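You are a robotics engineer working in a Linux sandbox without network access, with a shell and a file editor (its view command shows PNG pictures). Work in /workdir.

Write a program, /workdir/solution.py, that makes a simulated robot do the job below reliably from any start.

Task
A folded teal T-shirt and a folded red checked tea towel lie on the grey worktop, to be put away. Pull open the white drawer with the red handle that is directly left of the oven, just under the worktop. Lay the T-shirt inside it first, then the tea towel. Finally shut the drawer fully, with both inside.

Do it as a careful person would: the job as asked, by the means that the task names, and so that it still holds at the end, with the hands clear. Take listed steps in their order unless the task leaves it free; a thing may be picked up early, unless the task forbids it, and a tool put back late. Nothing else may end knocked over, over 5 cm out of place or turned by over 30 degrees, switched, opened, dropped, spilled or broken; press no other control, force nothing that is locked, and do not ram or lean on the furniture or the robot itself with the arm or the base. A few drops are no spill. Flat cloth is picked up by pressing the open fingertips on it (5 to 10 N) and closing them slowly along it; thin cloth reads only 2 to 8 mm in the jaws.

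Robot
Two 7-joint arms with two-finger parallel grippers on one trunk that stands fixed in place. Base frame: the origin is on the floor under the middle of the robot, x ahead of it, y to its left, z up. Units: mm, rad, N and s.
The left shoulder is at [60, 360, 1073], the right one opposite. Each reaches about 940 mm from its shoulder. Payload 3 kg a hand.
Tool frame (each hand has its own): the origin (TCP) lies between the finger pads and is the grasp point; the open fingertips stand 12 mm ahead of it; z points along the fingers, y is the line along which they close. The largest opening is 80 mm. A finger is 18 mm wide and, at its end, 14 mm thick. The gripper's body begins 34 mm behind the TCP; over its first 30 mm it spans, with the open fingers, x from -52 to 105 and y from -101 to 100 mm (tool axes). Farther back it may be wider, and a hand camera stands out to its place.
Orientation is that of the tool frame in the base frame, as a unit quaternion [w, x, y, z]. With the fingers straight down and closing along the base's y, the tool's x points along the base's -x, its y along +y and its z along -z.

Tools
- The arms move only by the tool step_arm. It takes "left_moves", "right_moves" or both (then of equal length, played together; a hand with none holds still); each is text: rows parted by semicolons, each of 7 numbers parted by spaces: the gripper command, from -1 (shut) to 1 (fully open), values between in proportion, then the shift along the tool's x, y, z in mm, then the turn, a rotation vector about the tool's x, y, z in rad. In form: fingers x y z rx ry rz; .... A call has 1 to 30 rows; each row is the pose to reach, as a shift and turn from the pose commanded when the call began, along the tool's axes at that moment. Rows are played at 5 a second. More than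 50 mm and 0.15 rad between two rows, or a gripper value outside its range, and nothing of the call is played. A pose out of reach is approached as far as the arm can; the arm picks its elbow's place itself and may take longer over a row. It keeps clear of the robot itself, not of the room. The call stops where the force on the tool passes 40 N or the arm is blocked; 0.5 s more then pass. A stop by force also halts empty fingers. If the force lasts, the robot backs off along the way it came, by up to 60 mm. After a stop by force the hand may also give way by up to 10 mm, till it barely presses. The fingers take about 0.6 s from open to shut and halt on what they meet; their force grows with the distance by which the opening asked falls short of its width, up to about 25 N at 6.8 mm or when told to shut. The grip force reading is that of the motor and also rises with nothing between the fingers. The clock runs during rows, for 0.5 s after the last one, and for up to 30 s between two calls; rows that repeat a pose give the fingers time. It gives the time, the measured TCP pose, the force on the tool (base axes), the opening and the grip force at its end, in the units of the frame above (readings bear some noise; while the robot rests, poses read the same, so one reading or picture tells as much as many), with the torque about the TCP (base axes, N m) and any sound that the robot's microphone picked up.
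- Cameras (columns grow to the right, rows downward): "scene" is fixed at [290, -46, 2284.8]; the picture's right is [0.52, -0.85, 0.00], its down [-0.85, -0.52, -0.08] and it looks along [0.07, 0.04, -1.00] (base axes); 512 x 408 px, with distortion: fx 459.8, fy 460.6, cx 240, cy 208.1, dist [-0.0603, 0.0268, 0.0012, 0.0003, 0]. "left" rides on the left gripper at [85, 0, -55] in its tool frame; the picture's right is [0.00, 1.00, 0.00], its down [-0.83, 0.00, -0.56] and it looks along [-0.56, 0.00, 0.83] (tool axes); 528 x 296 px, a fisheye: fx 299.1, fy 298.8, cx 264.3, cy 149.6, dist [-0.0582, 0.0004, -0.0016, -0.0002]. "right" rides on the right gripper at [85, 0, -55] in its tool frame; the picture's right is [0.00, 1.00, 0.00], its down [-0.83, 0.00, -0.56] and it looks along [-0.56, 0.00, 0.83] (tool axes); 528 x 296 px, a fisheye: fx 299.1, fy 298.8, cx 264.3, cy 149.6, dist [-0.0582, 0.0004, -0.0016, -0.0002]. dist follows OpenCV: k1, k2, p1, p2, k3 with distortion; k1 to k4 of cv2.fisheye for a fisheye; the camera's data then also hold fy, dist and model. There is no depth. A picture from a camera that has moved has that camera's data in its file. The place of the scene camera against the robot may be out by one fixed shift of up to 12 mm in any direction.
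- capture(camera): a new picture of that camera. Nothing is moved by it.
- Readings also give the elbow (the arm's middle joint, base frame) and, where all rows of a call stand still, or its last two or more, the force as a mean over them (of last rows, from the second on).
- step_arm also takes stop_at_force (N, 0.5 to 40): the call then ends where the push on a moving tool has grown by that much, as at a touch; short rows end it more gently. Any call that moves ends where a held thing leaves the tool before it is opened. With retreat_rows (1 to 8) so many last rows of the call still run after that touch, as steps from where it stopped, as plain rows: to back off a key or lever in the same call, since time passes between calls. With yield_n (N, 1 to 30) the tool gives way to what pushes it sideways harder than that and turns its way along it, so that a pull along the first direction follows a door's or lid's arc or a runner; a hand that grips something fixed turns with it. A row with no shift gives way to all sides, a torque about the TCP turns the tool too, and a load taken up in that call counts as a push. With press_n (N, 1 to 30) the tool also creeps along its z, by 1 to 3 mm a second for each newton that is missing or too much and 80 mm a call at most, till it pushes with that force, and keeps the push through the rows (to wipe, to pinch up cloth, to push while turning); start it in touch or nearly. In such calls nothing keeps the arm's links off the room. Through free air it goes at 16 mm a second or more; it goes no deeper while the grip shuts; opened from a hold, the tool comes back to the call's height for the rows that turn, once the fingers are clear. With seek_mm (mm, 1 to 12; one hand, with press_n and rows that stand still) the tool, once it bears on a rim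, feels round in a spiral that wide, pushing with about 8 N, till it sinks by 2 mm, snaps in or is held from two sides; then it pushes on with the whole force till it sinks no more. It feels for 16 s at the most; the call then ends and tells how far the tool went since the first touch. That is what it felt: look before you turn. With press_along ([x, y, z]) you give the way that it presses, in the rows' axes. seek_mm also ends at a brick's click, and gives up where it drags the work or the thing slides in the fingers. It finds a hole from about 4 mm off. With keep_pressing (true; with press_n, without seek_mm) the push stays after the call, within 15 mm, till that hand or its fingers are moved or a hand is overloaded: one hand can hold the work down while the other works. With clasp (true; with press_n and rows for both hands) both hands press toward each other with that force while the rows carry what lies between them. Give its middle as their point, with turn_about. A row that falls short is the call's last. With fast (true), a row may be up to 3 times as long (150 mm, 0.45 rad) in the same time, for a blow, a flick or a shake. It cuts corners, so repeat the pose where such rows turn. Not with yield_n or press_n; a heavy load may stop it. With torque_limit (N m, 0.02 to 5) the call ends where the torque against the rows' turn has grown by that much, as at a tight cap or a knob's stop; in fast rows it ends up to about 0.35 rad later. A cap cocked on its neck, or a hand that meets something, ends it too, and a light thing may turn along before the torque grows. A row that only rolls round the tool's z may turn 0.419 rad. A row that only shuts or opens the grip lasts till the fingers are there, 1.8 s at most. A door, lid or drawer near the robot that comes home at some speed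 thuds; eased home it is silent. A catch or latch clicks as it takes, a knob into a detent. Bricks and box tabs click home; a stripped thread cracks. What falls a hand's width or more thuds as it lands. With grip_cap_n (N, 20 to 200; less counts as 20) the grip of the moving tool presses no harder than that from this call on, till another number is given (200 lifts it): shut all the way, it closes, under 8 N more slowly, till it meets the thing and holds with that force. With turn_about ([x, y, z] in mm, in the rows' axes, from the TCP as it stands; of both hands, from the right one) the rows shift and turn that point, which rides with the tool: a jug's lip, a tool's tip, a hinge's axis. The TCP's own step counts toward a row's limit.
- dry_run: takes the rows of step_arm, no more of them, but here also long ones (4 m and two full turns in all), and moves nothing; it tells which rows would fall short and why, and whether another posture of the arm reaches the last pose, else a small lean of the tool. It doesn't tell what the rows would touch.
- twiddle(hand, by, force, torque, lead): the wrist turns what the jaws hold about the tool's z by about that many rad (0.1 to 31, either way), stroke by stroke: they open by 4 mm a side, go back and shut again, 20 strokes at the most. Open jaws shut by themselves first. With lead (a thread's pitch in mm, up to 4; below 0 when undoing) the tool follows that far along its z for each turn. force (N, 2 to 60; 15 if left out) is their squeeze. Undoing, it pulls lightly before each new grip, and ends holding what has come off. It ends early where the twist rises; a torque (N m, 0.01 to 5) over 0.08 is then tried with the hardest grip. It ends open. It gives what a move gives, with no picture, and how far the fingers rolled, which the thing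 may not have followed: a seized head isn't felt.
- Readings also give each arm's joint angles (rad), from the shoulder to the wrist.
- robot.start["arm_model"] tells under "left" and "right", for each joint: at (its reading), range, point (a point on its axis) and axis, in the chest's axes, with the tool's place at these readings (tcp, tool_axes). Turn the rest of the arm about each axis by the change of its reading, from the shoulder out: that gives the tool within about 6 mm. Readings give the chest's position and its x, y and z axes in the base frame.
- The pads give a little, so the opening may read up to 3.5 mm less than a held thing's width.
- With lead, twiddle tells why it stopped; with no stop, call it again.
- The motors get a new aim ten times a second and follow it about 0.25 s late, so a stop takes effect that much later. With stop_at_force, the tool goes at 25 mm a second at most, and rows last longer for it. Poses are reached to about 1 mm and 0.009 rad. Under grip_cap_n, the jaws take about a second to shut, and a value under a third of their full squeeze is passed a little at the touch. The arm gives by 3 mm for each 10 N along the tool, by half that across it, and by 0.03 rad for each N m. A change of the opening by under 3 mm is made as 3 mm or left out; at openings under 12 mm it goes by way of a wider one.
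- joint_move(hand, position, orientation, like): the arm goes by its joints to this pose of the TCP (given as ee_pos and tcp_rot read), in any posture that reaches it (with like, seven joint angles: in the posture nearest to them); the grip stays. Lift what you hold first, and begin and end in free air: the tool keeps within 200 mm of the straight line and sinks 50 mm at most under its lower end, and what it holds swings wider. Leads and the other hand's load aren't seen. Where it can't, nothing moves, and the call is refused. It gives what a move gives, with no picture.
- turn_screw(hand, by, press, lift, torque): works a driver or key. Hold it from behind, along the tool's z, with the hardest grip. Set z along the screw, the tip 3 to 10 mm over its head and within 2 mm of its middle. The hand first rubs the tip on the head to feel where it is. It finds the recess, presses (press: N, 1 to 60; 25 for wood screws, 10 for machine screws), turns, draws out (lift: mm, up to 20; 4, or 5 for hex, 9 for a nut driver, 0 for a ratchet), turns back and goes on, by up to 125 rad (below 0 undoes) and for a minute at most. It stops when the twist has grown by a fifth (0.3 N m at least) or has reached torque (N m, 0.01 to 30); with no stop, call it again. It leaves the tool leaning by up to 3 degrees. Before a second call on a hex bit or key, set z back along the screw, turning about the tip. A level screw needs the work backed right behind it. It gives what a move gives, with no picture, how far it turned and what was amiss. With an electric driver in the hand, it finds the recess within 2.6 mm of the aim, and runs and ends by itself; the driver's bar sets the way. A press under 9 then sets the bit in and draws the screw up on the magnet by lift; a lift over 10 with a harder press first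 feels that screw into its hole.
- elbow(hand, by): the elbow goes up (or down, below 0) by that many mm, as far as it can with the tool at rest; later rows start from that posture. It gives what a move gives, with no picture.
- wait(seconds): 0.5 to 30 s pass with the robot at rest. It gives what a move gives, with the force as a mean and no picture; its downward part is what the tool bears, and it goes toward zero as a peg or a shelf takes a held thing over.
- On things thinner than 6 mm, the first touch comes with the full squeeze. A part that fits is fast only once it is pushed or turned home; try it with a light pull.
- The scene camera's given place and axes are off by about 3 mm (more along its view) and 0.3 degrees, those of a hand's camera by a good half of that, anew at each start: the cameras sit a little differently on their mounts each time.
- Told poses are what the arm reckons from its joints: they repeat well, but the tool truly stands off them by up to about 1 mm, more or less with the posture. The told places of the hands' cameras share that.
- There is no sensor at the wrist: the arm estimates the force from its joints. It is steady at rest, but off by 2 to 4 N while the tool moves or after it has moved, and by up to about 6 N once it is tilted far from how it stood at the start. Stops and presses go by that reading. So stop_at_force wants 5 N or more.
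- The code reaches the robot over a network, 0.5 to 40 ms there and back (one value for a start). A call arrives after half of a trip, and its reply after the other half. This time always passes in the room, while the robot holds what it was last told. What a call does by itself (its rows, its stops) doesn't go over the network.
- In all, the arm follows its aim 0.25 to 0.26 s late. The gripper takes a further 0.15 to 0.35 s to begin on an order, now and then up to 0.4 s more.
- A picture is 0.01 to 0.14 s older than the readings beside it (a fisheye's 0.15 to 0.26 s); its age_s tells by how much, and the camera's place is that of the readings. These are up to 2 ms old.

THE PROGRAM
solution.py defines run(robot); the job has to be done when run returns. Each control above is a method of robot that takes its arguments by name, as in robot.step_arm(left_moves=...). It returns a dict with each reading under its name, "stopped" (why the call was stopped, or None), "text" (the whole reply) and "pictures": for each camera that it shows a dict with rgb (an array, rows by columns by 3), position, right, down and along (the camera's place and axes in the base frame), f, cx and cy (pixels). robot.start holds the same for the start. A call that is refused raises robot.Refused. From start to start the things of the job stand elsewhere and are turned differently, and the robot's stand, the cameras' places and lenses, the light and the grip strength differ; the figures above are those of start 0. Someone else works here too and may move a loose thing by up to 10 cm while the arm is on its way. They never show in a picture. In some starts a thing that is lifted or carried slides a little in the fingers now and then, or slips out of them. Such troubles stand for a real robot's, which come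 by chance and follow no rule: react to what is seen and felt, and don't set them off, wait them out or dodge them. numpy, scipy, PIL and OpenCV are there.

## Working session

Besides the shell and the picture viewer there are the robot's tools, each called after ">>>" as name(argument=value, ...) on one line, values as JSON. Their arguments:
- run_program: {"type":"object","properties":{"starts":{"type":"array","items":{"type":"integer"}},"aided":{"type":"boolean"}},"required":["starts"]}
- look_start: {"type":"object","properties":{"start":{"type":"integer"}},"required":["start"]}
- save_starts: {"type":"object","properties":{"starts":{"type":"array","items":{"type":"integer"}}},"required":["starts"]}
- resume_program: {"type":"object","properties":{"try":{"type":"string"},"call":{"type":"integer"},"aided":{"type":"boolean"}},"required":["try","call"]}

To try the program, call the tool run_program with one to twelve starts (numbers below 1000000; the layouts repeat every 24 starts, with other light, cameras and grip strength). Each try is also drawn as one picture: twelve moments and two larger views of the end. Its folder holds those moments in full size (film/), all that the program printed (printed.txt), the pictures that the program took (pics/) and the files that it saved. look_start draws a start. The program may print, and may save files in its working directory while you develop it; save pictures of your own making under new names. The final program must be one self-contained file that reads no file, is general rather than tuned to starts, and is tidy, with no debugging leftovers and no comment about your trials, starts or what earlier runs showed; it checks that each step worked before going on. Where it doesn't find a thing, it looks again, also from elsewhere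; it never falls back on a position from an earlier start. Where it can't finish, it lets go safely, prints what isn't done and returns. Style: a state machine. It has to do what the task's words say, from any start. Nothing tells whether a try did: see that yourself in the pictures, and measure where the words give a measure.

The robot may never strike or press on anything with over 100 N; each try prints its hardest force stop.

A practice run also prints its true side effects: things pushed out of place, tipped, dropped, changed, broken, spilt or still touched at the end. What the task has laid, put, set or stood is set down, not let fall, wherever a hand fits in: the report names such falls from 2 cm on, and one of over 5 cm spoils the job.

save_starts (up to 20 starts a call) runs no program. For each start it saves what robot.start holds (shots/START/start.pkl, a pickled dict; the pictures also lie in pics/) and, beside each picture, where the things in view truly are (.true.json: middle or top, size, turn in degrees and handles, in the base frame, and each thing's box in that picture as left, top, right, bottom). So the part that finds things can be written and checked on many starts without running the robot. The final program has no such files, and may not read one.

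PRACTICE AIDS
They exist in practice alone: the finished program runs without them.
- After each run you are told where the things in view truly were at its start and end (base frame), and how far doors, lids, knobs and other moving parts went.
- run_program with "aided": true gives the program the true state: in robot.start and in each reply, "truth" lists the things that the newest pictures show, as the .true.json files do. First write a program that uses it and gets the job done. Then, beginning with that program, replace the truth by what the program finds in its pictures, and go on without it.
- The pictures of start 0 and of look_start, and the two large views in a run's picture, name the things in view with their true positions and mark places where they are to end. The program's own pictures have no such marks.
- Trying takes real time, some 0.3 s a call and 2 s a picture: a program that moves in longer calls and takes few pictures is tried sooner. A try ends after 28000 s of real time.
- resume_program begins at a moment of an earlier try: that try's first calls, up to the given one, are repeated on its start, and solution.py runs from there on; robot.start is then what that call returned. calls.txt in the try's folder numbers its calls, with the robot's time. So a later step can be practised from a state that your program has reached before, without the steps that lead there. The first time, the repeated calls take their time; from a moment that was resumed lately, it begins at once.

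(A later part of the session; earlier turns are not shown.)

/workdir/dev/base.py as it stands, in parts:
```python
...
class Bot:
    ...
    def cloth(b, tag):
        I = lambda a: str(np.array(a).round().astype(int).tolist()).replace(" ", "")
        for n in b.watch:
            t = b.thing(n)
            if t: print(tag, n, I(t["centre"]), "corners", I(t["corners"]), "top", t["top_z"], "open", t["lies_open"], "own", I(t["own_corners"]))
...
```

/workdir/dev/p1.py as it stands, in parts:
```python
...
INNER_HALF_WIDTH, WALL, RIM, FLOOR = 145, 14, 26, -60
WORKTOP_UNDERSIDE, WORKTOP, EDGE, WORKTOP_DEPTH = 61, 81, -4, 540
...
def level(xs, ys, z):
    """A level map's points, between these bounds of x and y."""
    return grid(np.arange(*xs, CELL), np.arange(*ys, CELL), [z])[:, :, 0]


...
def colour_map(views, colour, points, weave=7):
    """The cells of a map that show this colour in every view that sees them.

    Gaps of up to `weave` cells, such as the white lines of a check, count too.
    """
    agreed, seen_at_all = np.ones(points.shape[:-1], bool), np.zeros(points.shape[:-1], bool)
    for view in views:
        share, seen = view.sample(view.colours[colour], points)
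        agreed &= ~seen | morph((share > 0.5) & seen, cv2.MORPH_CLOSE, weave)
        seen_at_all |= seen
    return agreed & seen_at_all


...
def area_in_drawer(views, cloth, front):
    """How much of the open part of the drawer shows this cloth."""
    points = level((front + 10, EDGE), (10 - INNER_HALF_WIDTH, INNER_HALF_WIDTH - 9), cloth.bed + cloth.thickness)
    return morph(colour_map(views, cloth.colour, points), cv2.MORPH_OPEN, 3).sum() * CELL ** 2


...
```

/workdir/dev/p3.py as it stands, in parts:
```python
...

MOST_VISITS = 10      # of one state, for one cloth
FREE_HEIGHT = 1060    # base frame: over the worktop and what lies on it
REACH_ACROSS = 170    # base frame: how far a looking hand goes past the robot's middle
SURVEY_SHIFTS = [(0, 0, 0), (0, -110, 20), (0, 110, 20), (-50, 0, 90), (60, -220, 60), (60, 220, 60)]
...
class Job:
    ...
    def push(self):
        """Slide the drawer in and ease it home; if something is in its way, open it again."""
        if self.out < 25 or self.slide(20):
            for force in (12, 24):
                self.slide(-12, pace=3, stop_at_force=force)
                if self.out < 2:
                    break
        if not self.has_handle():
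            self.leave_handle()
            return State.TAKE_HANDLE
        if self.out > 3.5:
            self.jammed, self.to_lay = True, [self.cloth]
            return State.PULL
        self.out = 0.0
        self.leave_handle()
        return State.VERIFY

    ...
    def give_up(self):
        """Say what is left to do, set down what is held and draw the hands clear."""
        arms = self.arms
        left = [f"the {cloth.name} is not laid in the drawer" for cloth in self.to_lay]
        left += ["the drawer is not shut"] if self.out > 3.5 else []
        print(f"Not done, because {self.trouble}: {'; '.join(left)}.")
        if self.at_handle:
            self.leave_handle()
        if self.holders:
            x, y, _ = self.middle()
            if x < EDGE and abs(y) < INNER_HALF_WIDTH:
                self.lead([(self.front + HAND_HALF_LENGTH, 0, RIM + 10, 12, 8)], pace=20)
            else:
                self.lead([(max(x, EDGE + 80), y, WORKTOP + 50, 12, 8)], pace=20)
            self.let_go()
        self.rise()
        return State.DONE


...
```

>>> run_program(starts=[0,1,3,4,6], aided=true)

```text
start 0: the program ran to its end; ended at 24 s after 24 calls; force stops 0; side effects: none; picture: runs/015_start0/film.png
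truly, at the start (base frame, mm): cooker side drawer middle [758.0, -80.0, 778.0], slid to 0.0 (shut 0.0, open 405.0); t-shirt middle [738.0, 182.0, 903.0], its own corners (two of the hem, then the upper outer ends) [[924.0, 137.0, 898.0], [926.0, 226.0, 898.0], [774.0, 116.0, 903.0], [785.0, 246.0, 899.0]], the middle of its top edge [893.0, 181.0, 896.0], 28% lying open; tea towel middle [750.0, -179.0, 893.0], its own corners [[583.0, -64.0, 891.0], [585.0, -69.0, 893.0], [592.0, -68.0, 894.0], [596.0, -68.0, 896.0]], 27% lying open; oven mode dial middle [543.0, -390.0, 807.0], turned to -0.0 degrees (shut 0.0, open 270.0); hob power key middle [644.0, -530.0, 896.0], slid to -0.0 (shut 0.0, open 2.0); hob minus key middle [644.0, -570.0, 896.0], slid to -0.0 (shut 0.0, open 2.0); hob plus key middle [644.0, -610.0, 896.0], slid to -0.0 (shut 0.0, open 2.0); hob one zone key middle [644.0, -670.0, 896.0], slid to -0.0 (shut 0.0, open 2.0); moka pot middle [805.0, -515.0, 940.0], turned -105.0 degrees; moka pot top middle [798.0, -539.0, 1034.0], turned -105.0 degrees; moka pot lid middle [804.0, -516.0, 1087.0], turned to -0.0 degrees (shut 0.0, open 105.0); hob two zone key middle [644.0, -710.0, 896.0], slid to -0.0 (shut 0.0, open 2.0)
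truly, at the end (base frame, mm): cooker side drawer middle [758.0, -80.0, 778.0], slid to 0.0 (shut 0.0, open 405.0); t-shirt middle [738.0, 182.0, 903.0], its own corners (two of the hem, then the upper outer ends) [[924.0, 137.0, 898.0], [926.0, 226.0, 898.0], [774.0, 116.0, 903.0], [785.0, 246.0, 899.0]], the middle of its top edge [893.0, 181.0, 896.0], 28% lying open; tea towel middle [750.0, -179.0, 893.0], its own corners [[583.0, -64.0, 891.0], [585.0, -69.0, 893.0], [592.0, -68.0, 894.0], [596.0, -68.0, 896.0]], 27% lying open; dishwasher start button middle [547.0, 562.0, 771.0], slid to -0.0 (shut 0.0, open 2.0)
truly, parts that move: cooker side drawer slides from 0 (shut) to 405 (open) mm: 0 at the start, 0 to 0 on the way, 0 at the end; oven mode dial turns from 0 (shut) to 270 (open) degrees: -0 at the start, -0 to -0 on the way, -0 at the end; hob power key slides from 0 (shut) to 2 (open) mm: -0 at the start, -0 to -0 on the way, -0 at the end; hob minus key slides from 0 (shut) to 2 (open) mm: -0 at the start, -0 to -0 on the way, -0 at the end; hob plus key slides from 0 (shut) to 2 (open) mm: -0 at the start, -0 to -0 on the way, -0 at the end; hob one zone key slides from 0 (shut) to 2 (open) mm: -0 at the start, -0 to -0 on the way, -0 at the end; moka pot lid turns from 0 (shut) to 105 (open) degrees: -0 at the start, -0 to -0 on the way, -0 at the end; hob two zone key slides from 0 (shut) to 2 (open) mm: -0 at the start, -0 to -0 on the way, -0 at the end
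(523, -80) nohandle
   [-3.1  4.5 -1.2] -0.46
   [ 0.6  0.5 -3.2] -0.52
   [ 0.5  4.6 -4.3] -0.64
   [ 3.4 -3.4 -8.7] -0.14
   [-0.3  1.3 -1.6] -0.11
   [ 1.8 -4.3 -7.3] -0.25
Not done, because the drawer's handle was not found: the T-shirt is not laid in the drawer; the tea towel is not laid in the drawer.
survey survey survey survey survey survey survey give_up t=24.4

start 1: the program ran to its end; ended at 24 s after 24 calls; force stops 0; side effects: none; picture: runs/015_start1/film.png
truly, at the start (base frame, mm): cooker side drawer middle [808.0, 70.0, 778.0], slid to 0.0 (shut 0.0, open 405.0); t-shirt middle [788.0, 332.0, 903.0], its own corners (two of the hem, then the upper outer ends) [[974.0, 287.0, 898.0], [976.0, 376.0, 898.0], [824.0, 266.0, 903.0], [835.0, 396.0, 899.0]], the middle of its top edge [943.0, 331.0, 896.0], 28% lying open; tea towel middle [800.0, -29.0, 893.0], its own corners [[633.0, 86.0, 891.0], [635.0, 81.0, 893.0], [642.0, 82.0, 894.0], [646.0, 82.0, 896.0]], 27% lying open; oven mode dial middle [594.0, -240.0, 807.0], turned to -0.0 degrees (shut 0.0, open 270.0); hob power key middle [694.0, -380.0, 896.0], slid to -0.0 (shut 0.0, open 2.0); hob minus key middle [694.0, -420.0, 896.0], slid to -0.0 (shut 0.0, open 2.0); hob plus key middle [694.0, -460.0, 896.0], slid to -0.0 (shut 0.0, open 2.0); moka pot top middle [848.0, -389.0, 1034.0], turned -105.0 degrees; moka pot middle [855.0, -365.0, 940.0], turned -105.0 degrees; hob one zone key middle [694.0, -520.0, 896.0], slid to -0.0 (shut 0.0, open 2.0)
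truly, at the end (base frame, mm): cooker side drawer middle [808.0, 70.0, 778.0], slid to 0.0 (shut 0.0, open 405.0); t-shirt middle [788.0, 332.0, 903.0], its own corners (two of the hem, then the upper outer ends) [[974.0, 287.0, 898.0], [976.0, 376.0, 898.0], [824.0, 266.0, 903.0], [835.0, 396.0, 899.0]], the middle of its top edge [943.0, 331.0, 896.0], 28% lying open; tea towel middle [800.0, -29.0, 893.0], its own corners [[633.0, 86.0, 891.0], [635.0, 81.0, 893.0], [642.0, 82.0, 894.0], [646.0, 82.0, 896.0]], 27% lying open; oven mode dial middle [594.0, -240.0, 807.0], turned to -0.0 degrees (shut 0.0, open 270.0)
truly, parts that move: cooker side drawer slides from 0 (shut) to 405 (open) mm: 0 at the start, 0 to 0 on the way, 0 at the end; oven mode dial turns from 0 (shut) to 270 (open) degrees: -0 at the start, -0 to -0 on the way, -0 at the end; hob power key slides from 0 (shut) to 2 (open) mm: -0 at the start, -0 to -0 on the way, -0 at the end; hob minus key slides from 0 (shut) to 2 (open) mm: -0 at the start, -0 to -0 on the way, -0 at the end; hob plus key slides from 0 (shut) to 2 (open) mm: -0 at the start, -0 to -0 on the way, -0 at the end; hob one zone key slides from 0 (shut) to 2 (open) mm: -0 at the start, -0 to -0 on the way, -0 at the end; oven temperature dial turns from 0 (shut) to 260 (open) degrees: 0 at the start, 0 to 0 on the way, 0 at the end; moka pot lid turns from 0 (shut) to 105 (open) degrees: -0 at the start, -0 to -0 on the way, -0 at the end
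(573, 70) nohandle
   [ 1.8 -2.4 -4.3] 0.35
   [ 2.4 -3.  -5.6] 0.15
   [ 4.1 -3.1 -5.8] -0.01
   [ 2.6 -5.4 -7.8] 0.36
   [ 1.7 -0.3 -6.6] 0.05
   [-0.7 -4.  -1.5] 0.12
Not done, because the drawer's handle was not found: the T-shirt is not laid in the drawer; the tea towel is not laid in the drawer.
survey survey survey survey survey survey survey give_up t=24.4

start 3: the program ran to its end; ended at 50 s after 35 calls; force stops 0; side effects: none; picture: runs/015_start3/film.png
truly, at the start (base frame, mm): cooker side drawer middle [758.0, 20.0, 778.0], slid to 0.0 (shut 0.0, open 405.0); t-shirt middle [738.0, 282.0, 903.0], its own corners (two of the hem, then the upper outer ends) [[924.0, 237.0, 898.0], [926.0, 326.0, 898.0], [774.0, 216.0, 903.0], [785.0, 347.0, 899.0]], the middle of its top edge [893.0, 281.0, 896.0], 28% lying open; tea towel middle [750.0, -78.0, 893.0], its own corners [[583.0, 36.0, 891.0], [585.0, 31.0, 893.0], [592.0, 32.0, 894.0], [596.0, 32.0, 896.0]], 27% lying open; hob power key middle [644.0, -430.0, 896.0], slid to -0.0 (shut 0.0, open 2.0); oven mode dial middle [544.0, -290.0, 807.0], turned to -0.0 degrees (shut 0.0, open 270.0); moka pot top middle [799.0, -439.0, 1034.0], turned -105.0 degrees; moka pot middle [805.0, -415.0, 940.0], turned -105.0 degrees; hob minus key middle [644.0, -470.0, 896.0], slid to -0.0 (shut 0.0, open 2.0); hob plus key middle [644.0, -510.0, 896.0], slid to -0.0 (shut 0.0, open 2.0); hob one zone key middle [644.0, -570.0, 896.0], slid to -0.0 (shut 0.0, open 2.0); dishwasher start button middle [547.0, 662.0, 771.0], slid to -0.0 (shut 0.0, open 2.0); hob two zone key middle [644.0, -610.0, 896.0], slid to -0.0 (shut 0.0, open 2.0)
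truly, at the end (base frame, mm): cooker side drawer middle [394.0, 20.0, 778.0], slid to 363.9 (shut 0.0, open 405.0); t-shirt middle [738.0, 282.0, 903.0], its own corners (two of the hem, then the upper outer ends) [[924.0, 237.0, 898.0], [926.0, 326.0, 898.0], [774.0, 216.0, 903.0], [785.0, 347.0, 899.0]], the middle of its top edge [893.0, 281.0, 896.0], 28% lying open; cooker side drawer top [457.0, 20.0, 749.0], turned -90.0 degrees; tea towel middle [750.0, -78.0, 893.0], its own corners [[583.0, 36.0, 891.0], [585.0, 31.0, 893.0], [592.0, 32.0, 894.0], [596.0, 32.0, 896.0]], 27% lying open
truly, parts that move: cooker side drawer slides from 0 (shut) to 405 (open) mm: 0 at the start, 0 to 365 on the way, 363.9 at the end; hob power key slides from 0 (shut) to 2 (open) mm: -0 at the start, -0 to -0 on the way, -0 at the end; oven mode dial turns from 0 (shut) to 270 (open) degrees: -0 at the start, -0 to -0 on the way, -0 at the end; hob minus key slides from 0 (shut) to 2 (open) mm: -0 at the start, -0 to -0 on the way, -0 at the end; hob plus key slides from 0 (shut) to 2 (open) mm: -0 at the start, -0 to -0 on the way, -0 at the end; hob one zone key slides from 0 (shut) to 2 (open) mm: -0 at the start, -0 to -0 on the way, -0 at the end; dishwasher start button slides from 0 (shut) to 2 (open) mm: -0 at the start, -0 to -0 on the way, -0 at the end; hob two zone key slides from 0 (shut) to 2 (open) mm: -0 at the start, -0 to -0 on the way, -0 at the end
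(523, 20) nocloth
Not done, because the T-shirt was not found: the T-shirt is not laid in the drawer; the tea towel is not laid in the drawer; the drawer is not shut.
survey feel_handle take_handle pull find give_up t=49.9

start 4: the program ran to its end; ended at 65 s after 40 calls; force stops 0; side effects: none; picture: runs/015_start4/film.png
truly, at the start (base frame, mm): cooker side drawer middle [858.0, -130.0, 778.0], slid to 0.0 (shut 0.0, open 405.0); t-shirt middle [838.0, 132.0, 903.0], its own corners (two of the hem, then the upper outer ends) [[1024.0, 87.0, 898.0], [1026.0, 176.0, 898.0], [874.0, 66.0, 903.0], [885.0, 197.0, 899.0]], the middle of its top edge [993.0, 131.0, 896.0], 28% lying open; tea towel middle [850.0, -228.0, 893.0], its own corners [[683.0, -114.0, 891.0], [685.0, -119.0, 893.0], [692.0, -118.0, 894.0], [696.0, -118.0, 896.0]], 27% lying open; oven mode dial middle [644.0, -440.0, 807.0], turned to 0.0 degrees (shut 0.0, open 270.0); hob power key middle [744.0, -580.0, 896.0], slid to -0.0 (shut 0.0, open 2.0)
truly, at the end (base frame, mm): cooker side drawer middle [462.0, -130.0, 778.0], slid to 396.3 (shut 0.0, open 405.0); t-shirt middle [745.0, 74.0, 926.0], its own corners (two of the hem, then the upper outer ends) [[795.0, 25.0, 891.0], [766.0, 164.0, 892.0], [754.0, 58.0, 895.0], [732.0, 83.0, 896.0]], the middle of its top edge [812.0, 93.0, 892.0], 15% lying open; cooker side drawer top [524.0, -130.0, 749.0], turned -90.0 degrees; tea towel middle [850.0, -228.0, 893.0], its own corners [[683.0, -114.0, 891.0], [685.0, -119.0, 893.0], [692.0, -118.0, 894.0], [696.0, -118.0, 896.0]], 27% lying open
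truly, parts that move: cooker side drawer slides from 0 (shut) to 405 (open) mm: 0 at the start, 0 to 396.8 on the way, 396.3 at the end; oven mode dial turns from 0 (shut) to 270 (open) degrees: 0 at the start, 0 to 0 on the way, 0 at the end; hob power key slides from 0 (shut) to 2 (open) mm: -0 at the start, -0 to -0 on the way, -0 at the end; hob minus key slides from 0 (shut) to 2 (open) mm: -0 at the start, -0 to -0 on the way, -0 at the end; hob plus key slides from 0 (shut) to 2 (open) mm: -0 at the start, -0 to -0 on the way, -0 at the end; cooker side door turns from 0 (shut) to 92 (open) degrees: 0 at the start, 0 to 0 on the way, 0 at the end; dishwasher start button slides from 0 (shut) to 2 (open) mm: -0 at the start, -0 to -0 on the way, -0 at the end
(623, -130) carry
Not done, because of a test: the T-shirt is not laid in the drawer; the tea towel is not laid in the drawer; the drawer is not shut.
survey feel_handle take_handle pull find pinch lift carry give_up t=65.0

start 6: the program ran to its end; ended at 67 s after 40 calls; force stops 0; side effects: none; picture: runs/015_start6/film.png
truly, at the start (base frame, mm): cooker side drawer middle [808.0, -30.0, 778.0], slid to 0.0 (shut 0.0, open 405.0); t-shirt middle [788.0, 232.0, 903.0], its own corners (two of the hem, then the upper outer ends) [[974.0, 187.0, 898.0], [976.0, 276.0, 898.0], [824.0, 166.0, 903.0], [835.0, 296.0, 899.0]], the middle of its top edge [943.0, 231.0, 896.0], 28% lying open; tea towel middle [800.0, -129.0, 893.0], its own corners [[633.0, -14.0, 891.0], [635.0, -19.0, 893.0], [642.0, -18.0, 894.0], [646.0, -18.0, 896.0]], 27% lying open; oven mode dial middle [594.0, -340.0, 807.0], turned to 0.0 degrees (shut 0.0, open 270.0); hob power key middle [694.0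, -480.0, 896.0], slid to -0.0 (shut 0.0, open 2.0); hob minus key middle [694.0, -520.0, 896.0], slid to -0.0 (shut 0.0, open 2.0); hob plus key middle [694.0, -560.0, 896.0], slid to -0.0 (shut 0.0, open 2.0); moka pot middle [855.0, -465.0, 940.0], turned -105.0 degrees; hob one zone key middle [694.0, -620.0, 896.0], slid to -0.0 (shut 0.0, open 2.0)
truly, at the end (base frame, mm): cooker side drawer middle [413.0, -30.0, 778.0], slid to 394.9 (shut 0.0, open 405.0); t-shirt middle [361.0, -25.0, 783.0], its own corners (two of the hem, then the upper outer ends) [[483.0, -84.0, 751.0], [459.0, 38.0, 751.0], [404.0, -23.0, 755.0], [389.0, -5.0, 754.0]], the middle of its top edge [494.0, -28.0, 751.0], 20% lying open; cooker side drawer top [476.0, -30.0, 749.0], turned -90.0 degrees; tea towel middle [800.0, -129.0, 893.0], its own corners [[633.0, -14.0, 891.0], [635.0, -19.0, 893.0], [642.0, -18.0, 894.0], [646.0, -18.0, 896.0]], 27% lying open
truly, parts that move: cooker side drawer slides from 0 (shut) to 405 (open) mm: 0 at the start, 0 to 395.5 on the way, 394.9 at the end; oven mode dial turns from 0 (shut) to 270 (open) degrees: 0 at the start, 0 to 0 on the way, 0 at the end; hob power key slides from 0 (shut) to 2 (open) mm: -0 at the start, -0 to -0 on the way, -0 at the end; hob minus key slides from 0 (shut) to 2 (open) mm: -0 at the start, -0 to -0 on the way, -0 at the end; hob plus key slides from 0 (shut) to 2 (open) mm: -0 at the start, -0 to -0 on the way, -0 at the end; hob one zone key slides from 0 (shut) to 2 (open) mm: -0 at the start, -0 to -0 on the way, -0 at the end; hob two zone key slides from 0 (shut) to 2 (open) mm: -0 at the start, -0 to -0 on the way, -0 at the end; oven temperature dial turns from 0 (shut) to 260 (open) degrees: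 0 at the start, 0 to 0 on the way, 0 at the end
(573, -30) lay
Not done, because of a test: the T-shirt is not laid in the drawer; the tea towel is not laid in the drawer; the drawer is not shut.
survey feel_handle take_handle pull find pinch lift carry lay give_up t=66.9
```

```bash
cd /workdir/dev; python3 - <<'E'
def sub(f,*pairs):
    s=open(f).read()
    for a,b in pairs:
        assert s.count(a)==1,(f,a,s.count(a))
        s=s.replace(a,b)
    open(f,'w').write(s)
sub('p3.py',
('''        if self.out > 3.5:
''','''        if self.out > HOME:
'''),
('''        left += ["the drawer is not shut"] if self.out > 3.5 else []
        print(f"Not done, because {self.trouble}: {'; '.join(left)}.")
''','''        left += ["the drawer is not shut"] if self.out > HOME else []
        print(f"Not done, because {self.trouble}: {'; '.join(left) or 'the shut drawer is not checked'}.")
'''),
('''MOST_VISITS = 10      # of one state, for one cloth
''','''MOST_VISITS = 10      # of one state, for one cloth
HOME = 3.5            # a drawer that stops farther out than this is not shut
'''))
sub('p1.py',
('''    """The cells of a map that show this colour in every view that sees them.
''','''    """The cells of a map that show this colour in every view that sees them.
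'''),
('''    points = level((front + 10, EDGE), (10 - INNER_HALF_WIDTH, INNER_HALF_WIDTH - 9), cloth.bed + cloth.thickness)
''','''    across = (10 - INNER_HALF_WIDTH, INNER_HALF_WIDTH - 9)
    points = level((front + 10, EDGE), across, cloth.bed + cloth.thickness)
'''))
E
cat p1.py p2.py p3.py > ../solution.py; cd ..; python3 -c "import solution; print('imports')"; rm -rf __pycache__; wc -l solution.py; grep -nE "open\(|truth|pickle|print|trial|[sS]tart [0-9]|TODO|debug" solution.py; sed -n 1,62p solution.py; python3 -c "
import random; random.seed(7)
print([24*random.randrange(100,41000)+l for l in (0,3,19,20,7,9,11,16,21,1,4,18)])"
```

```text
imports
937 solution.py
738:        print("The T-shirt and the tea towel are in the drawer, and it is shut.")
922:        print(f"Not done, because {self.trouble}: {'; '.join(left) or 'the shut drawer is not checked'}.")
"""Put the folded T-shirt and the folded tea towel away in the drawer left of the oven.

The hand cameras find the drawer's handle and the worktop's edge. These fix the kitchen frame:
its origin is the middle of the shut drawer's handle, x points into the cabinet, y to the left
and z up. Each cloth is pinched at its near edge with both hands, so that it hangs flat and
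stays folded, and is laid into the drawer from the back to the front.

The states run: SURVEY, FEEL_HANDLE, TAKE_HANDLE, PULL; for each cloth FIND, PINCH, LIFT, CARRY,
LAY, INSPECT; then TAKE_HANDLE, PUSH, VERIFY. GATHER and TUCK mend a slip; GIVE_UP ends safely.

Lengths are in mm, forces in N, angles in degrees.
"""
import itertools
from collections import Counter, namedtuple
from enum import Enum, auto

import cv2
import numpy as np
from scipy.ndimage import gaussian_filter1d, map_coordinates
from scipy.optimize import least_squares
from scipy.spatial import cKDTree
from scipy.spatial.transform import Rotation
from scipy.stats import siegelslopes

HANDS = ("left", "right")
SIDE = {"left": 1, "right": -1}
OTHER = {"left": "right", "right": "left"}
OPEN, AJAR, SHUT = 1.0, 0.1, -1.0

# The robot.
FINGERTIP = np.array([9.0, 14.0, 12.0])  # half width, thickness, reach beyond the TCP
HANDLE_STOP_X = 157                      # nearer than this, the drawer meets the robot's stand
MAX_ROWS = 30
PINCH_PRESS = 8
EMPTY = 0.5                              # shut jaws that read less hold nothing
HAND_HALF_LENGTH = 108                   # of the gripper's body, with some room to spare
BITE = 2                                 # how far behind the TCP the handle is gripped

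# The drawer's build, in the kitchen frame.
BOW_SPAN, BOW_DEPTH, BOW_RADIUS = 48, 35, 5
FRONT_OUTER, FRONT_INNER, FRONT_TOP, FRONT_HALF_WIDTH = 37, 55, 56, 180
INNER_HALF_WIDTH, WALL, RIM, FLOOR = 145, 14, 26, -60
WORKTOP_UNDERSIDE, WORKTOP, EDGE, WORKTOP_DEPTH = 61, 81, -4, 540
TRAVEL = 397

CELL = 4  # the mesh of the maps drawn of cloth
ALONG_FRONT = np.arange(10 - FRONT_HALF_WIDTH, FRONT_HALF_WIDTH - 9, CELL)

Pose = namedtuple("Pose", "place turn grip", defaults=(None, None, None))

# palest: the colour of its palest stripes. inset, pitch: of the pinch at the near edge.
# firm: the jaws' reading with every layer in them. bed: the height of what it is laid on.
Cloth = namedtuple("Cloth", "name colour palest thickness inset pitch firm bed")
SHIRT = Cloth("T-shirt", "teal", "teal", thickness=20, inset=30, pitch=8, firm=4.0, bed=FLOOR)
TOWEL = Cloth("tea towel", "red", "pink", thickness=6, inset=28, pitch=3, firm=2.4, bed=FLOOR + 30)


# ---------------------------------------------------------------------------- geometry

def vec(*values):
    return np.array(values, float)

[511728, 239667, 623419, 78356, 116335, 845265, 150443, 577576, 919053, 93625, 800524, 340098]
```

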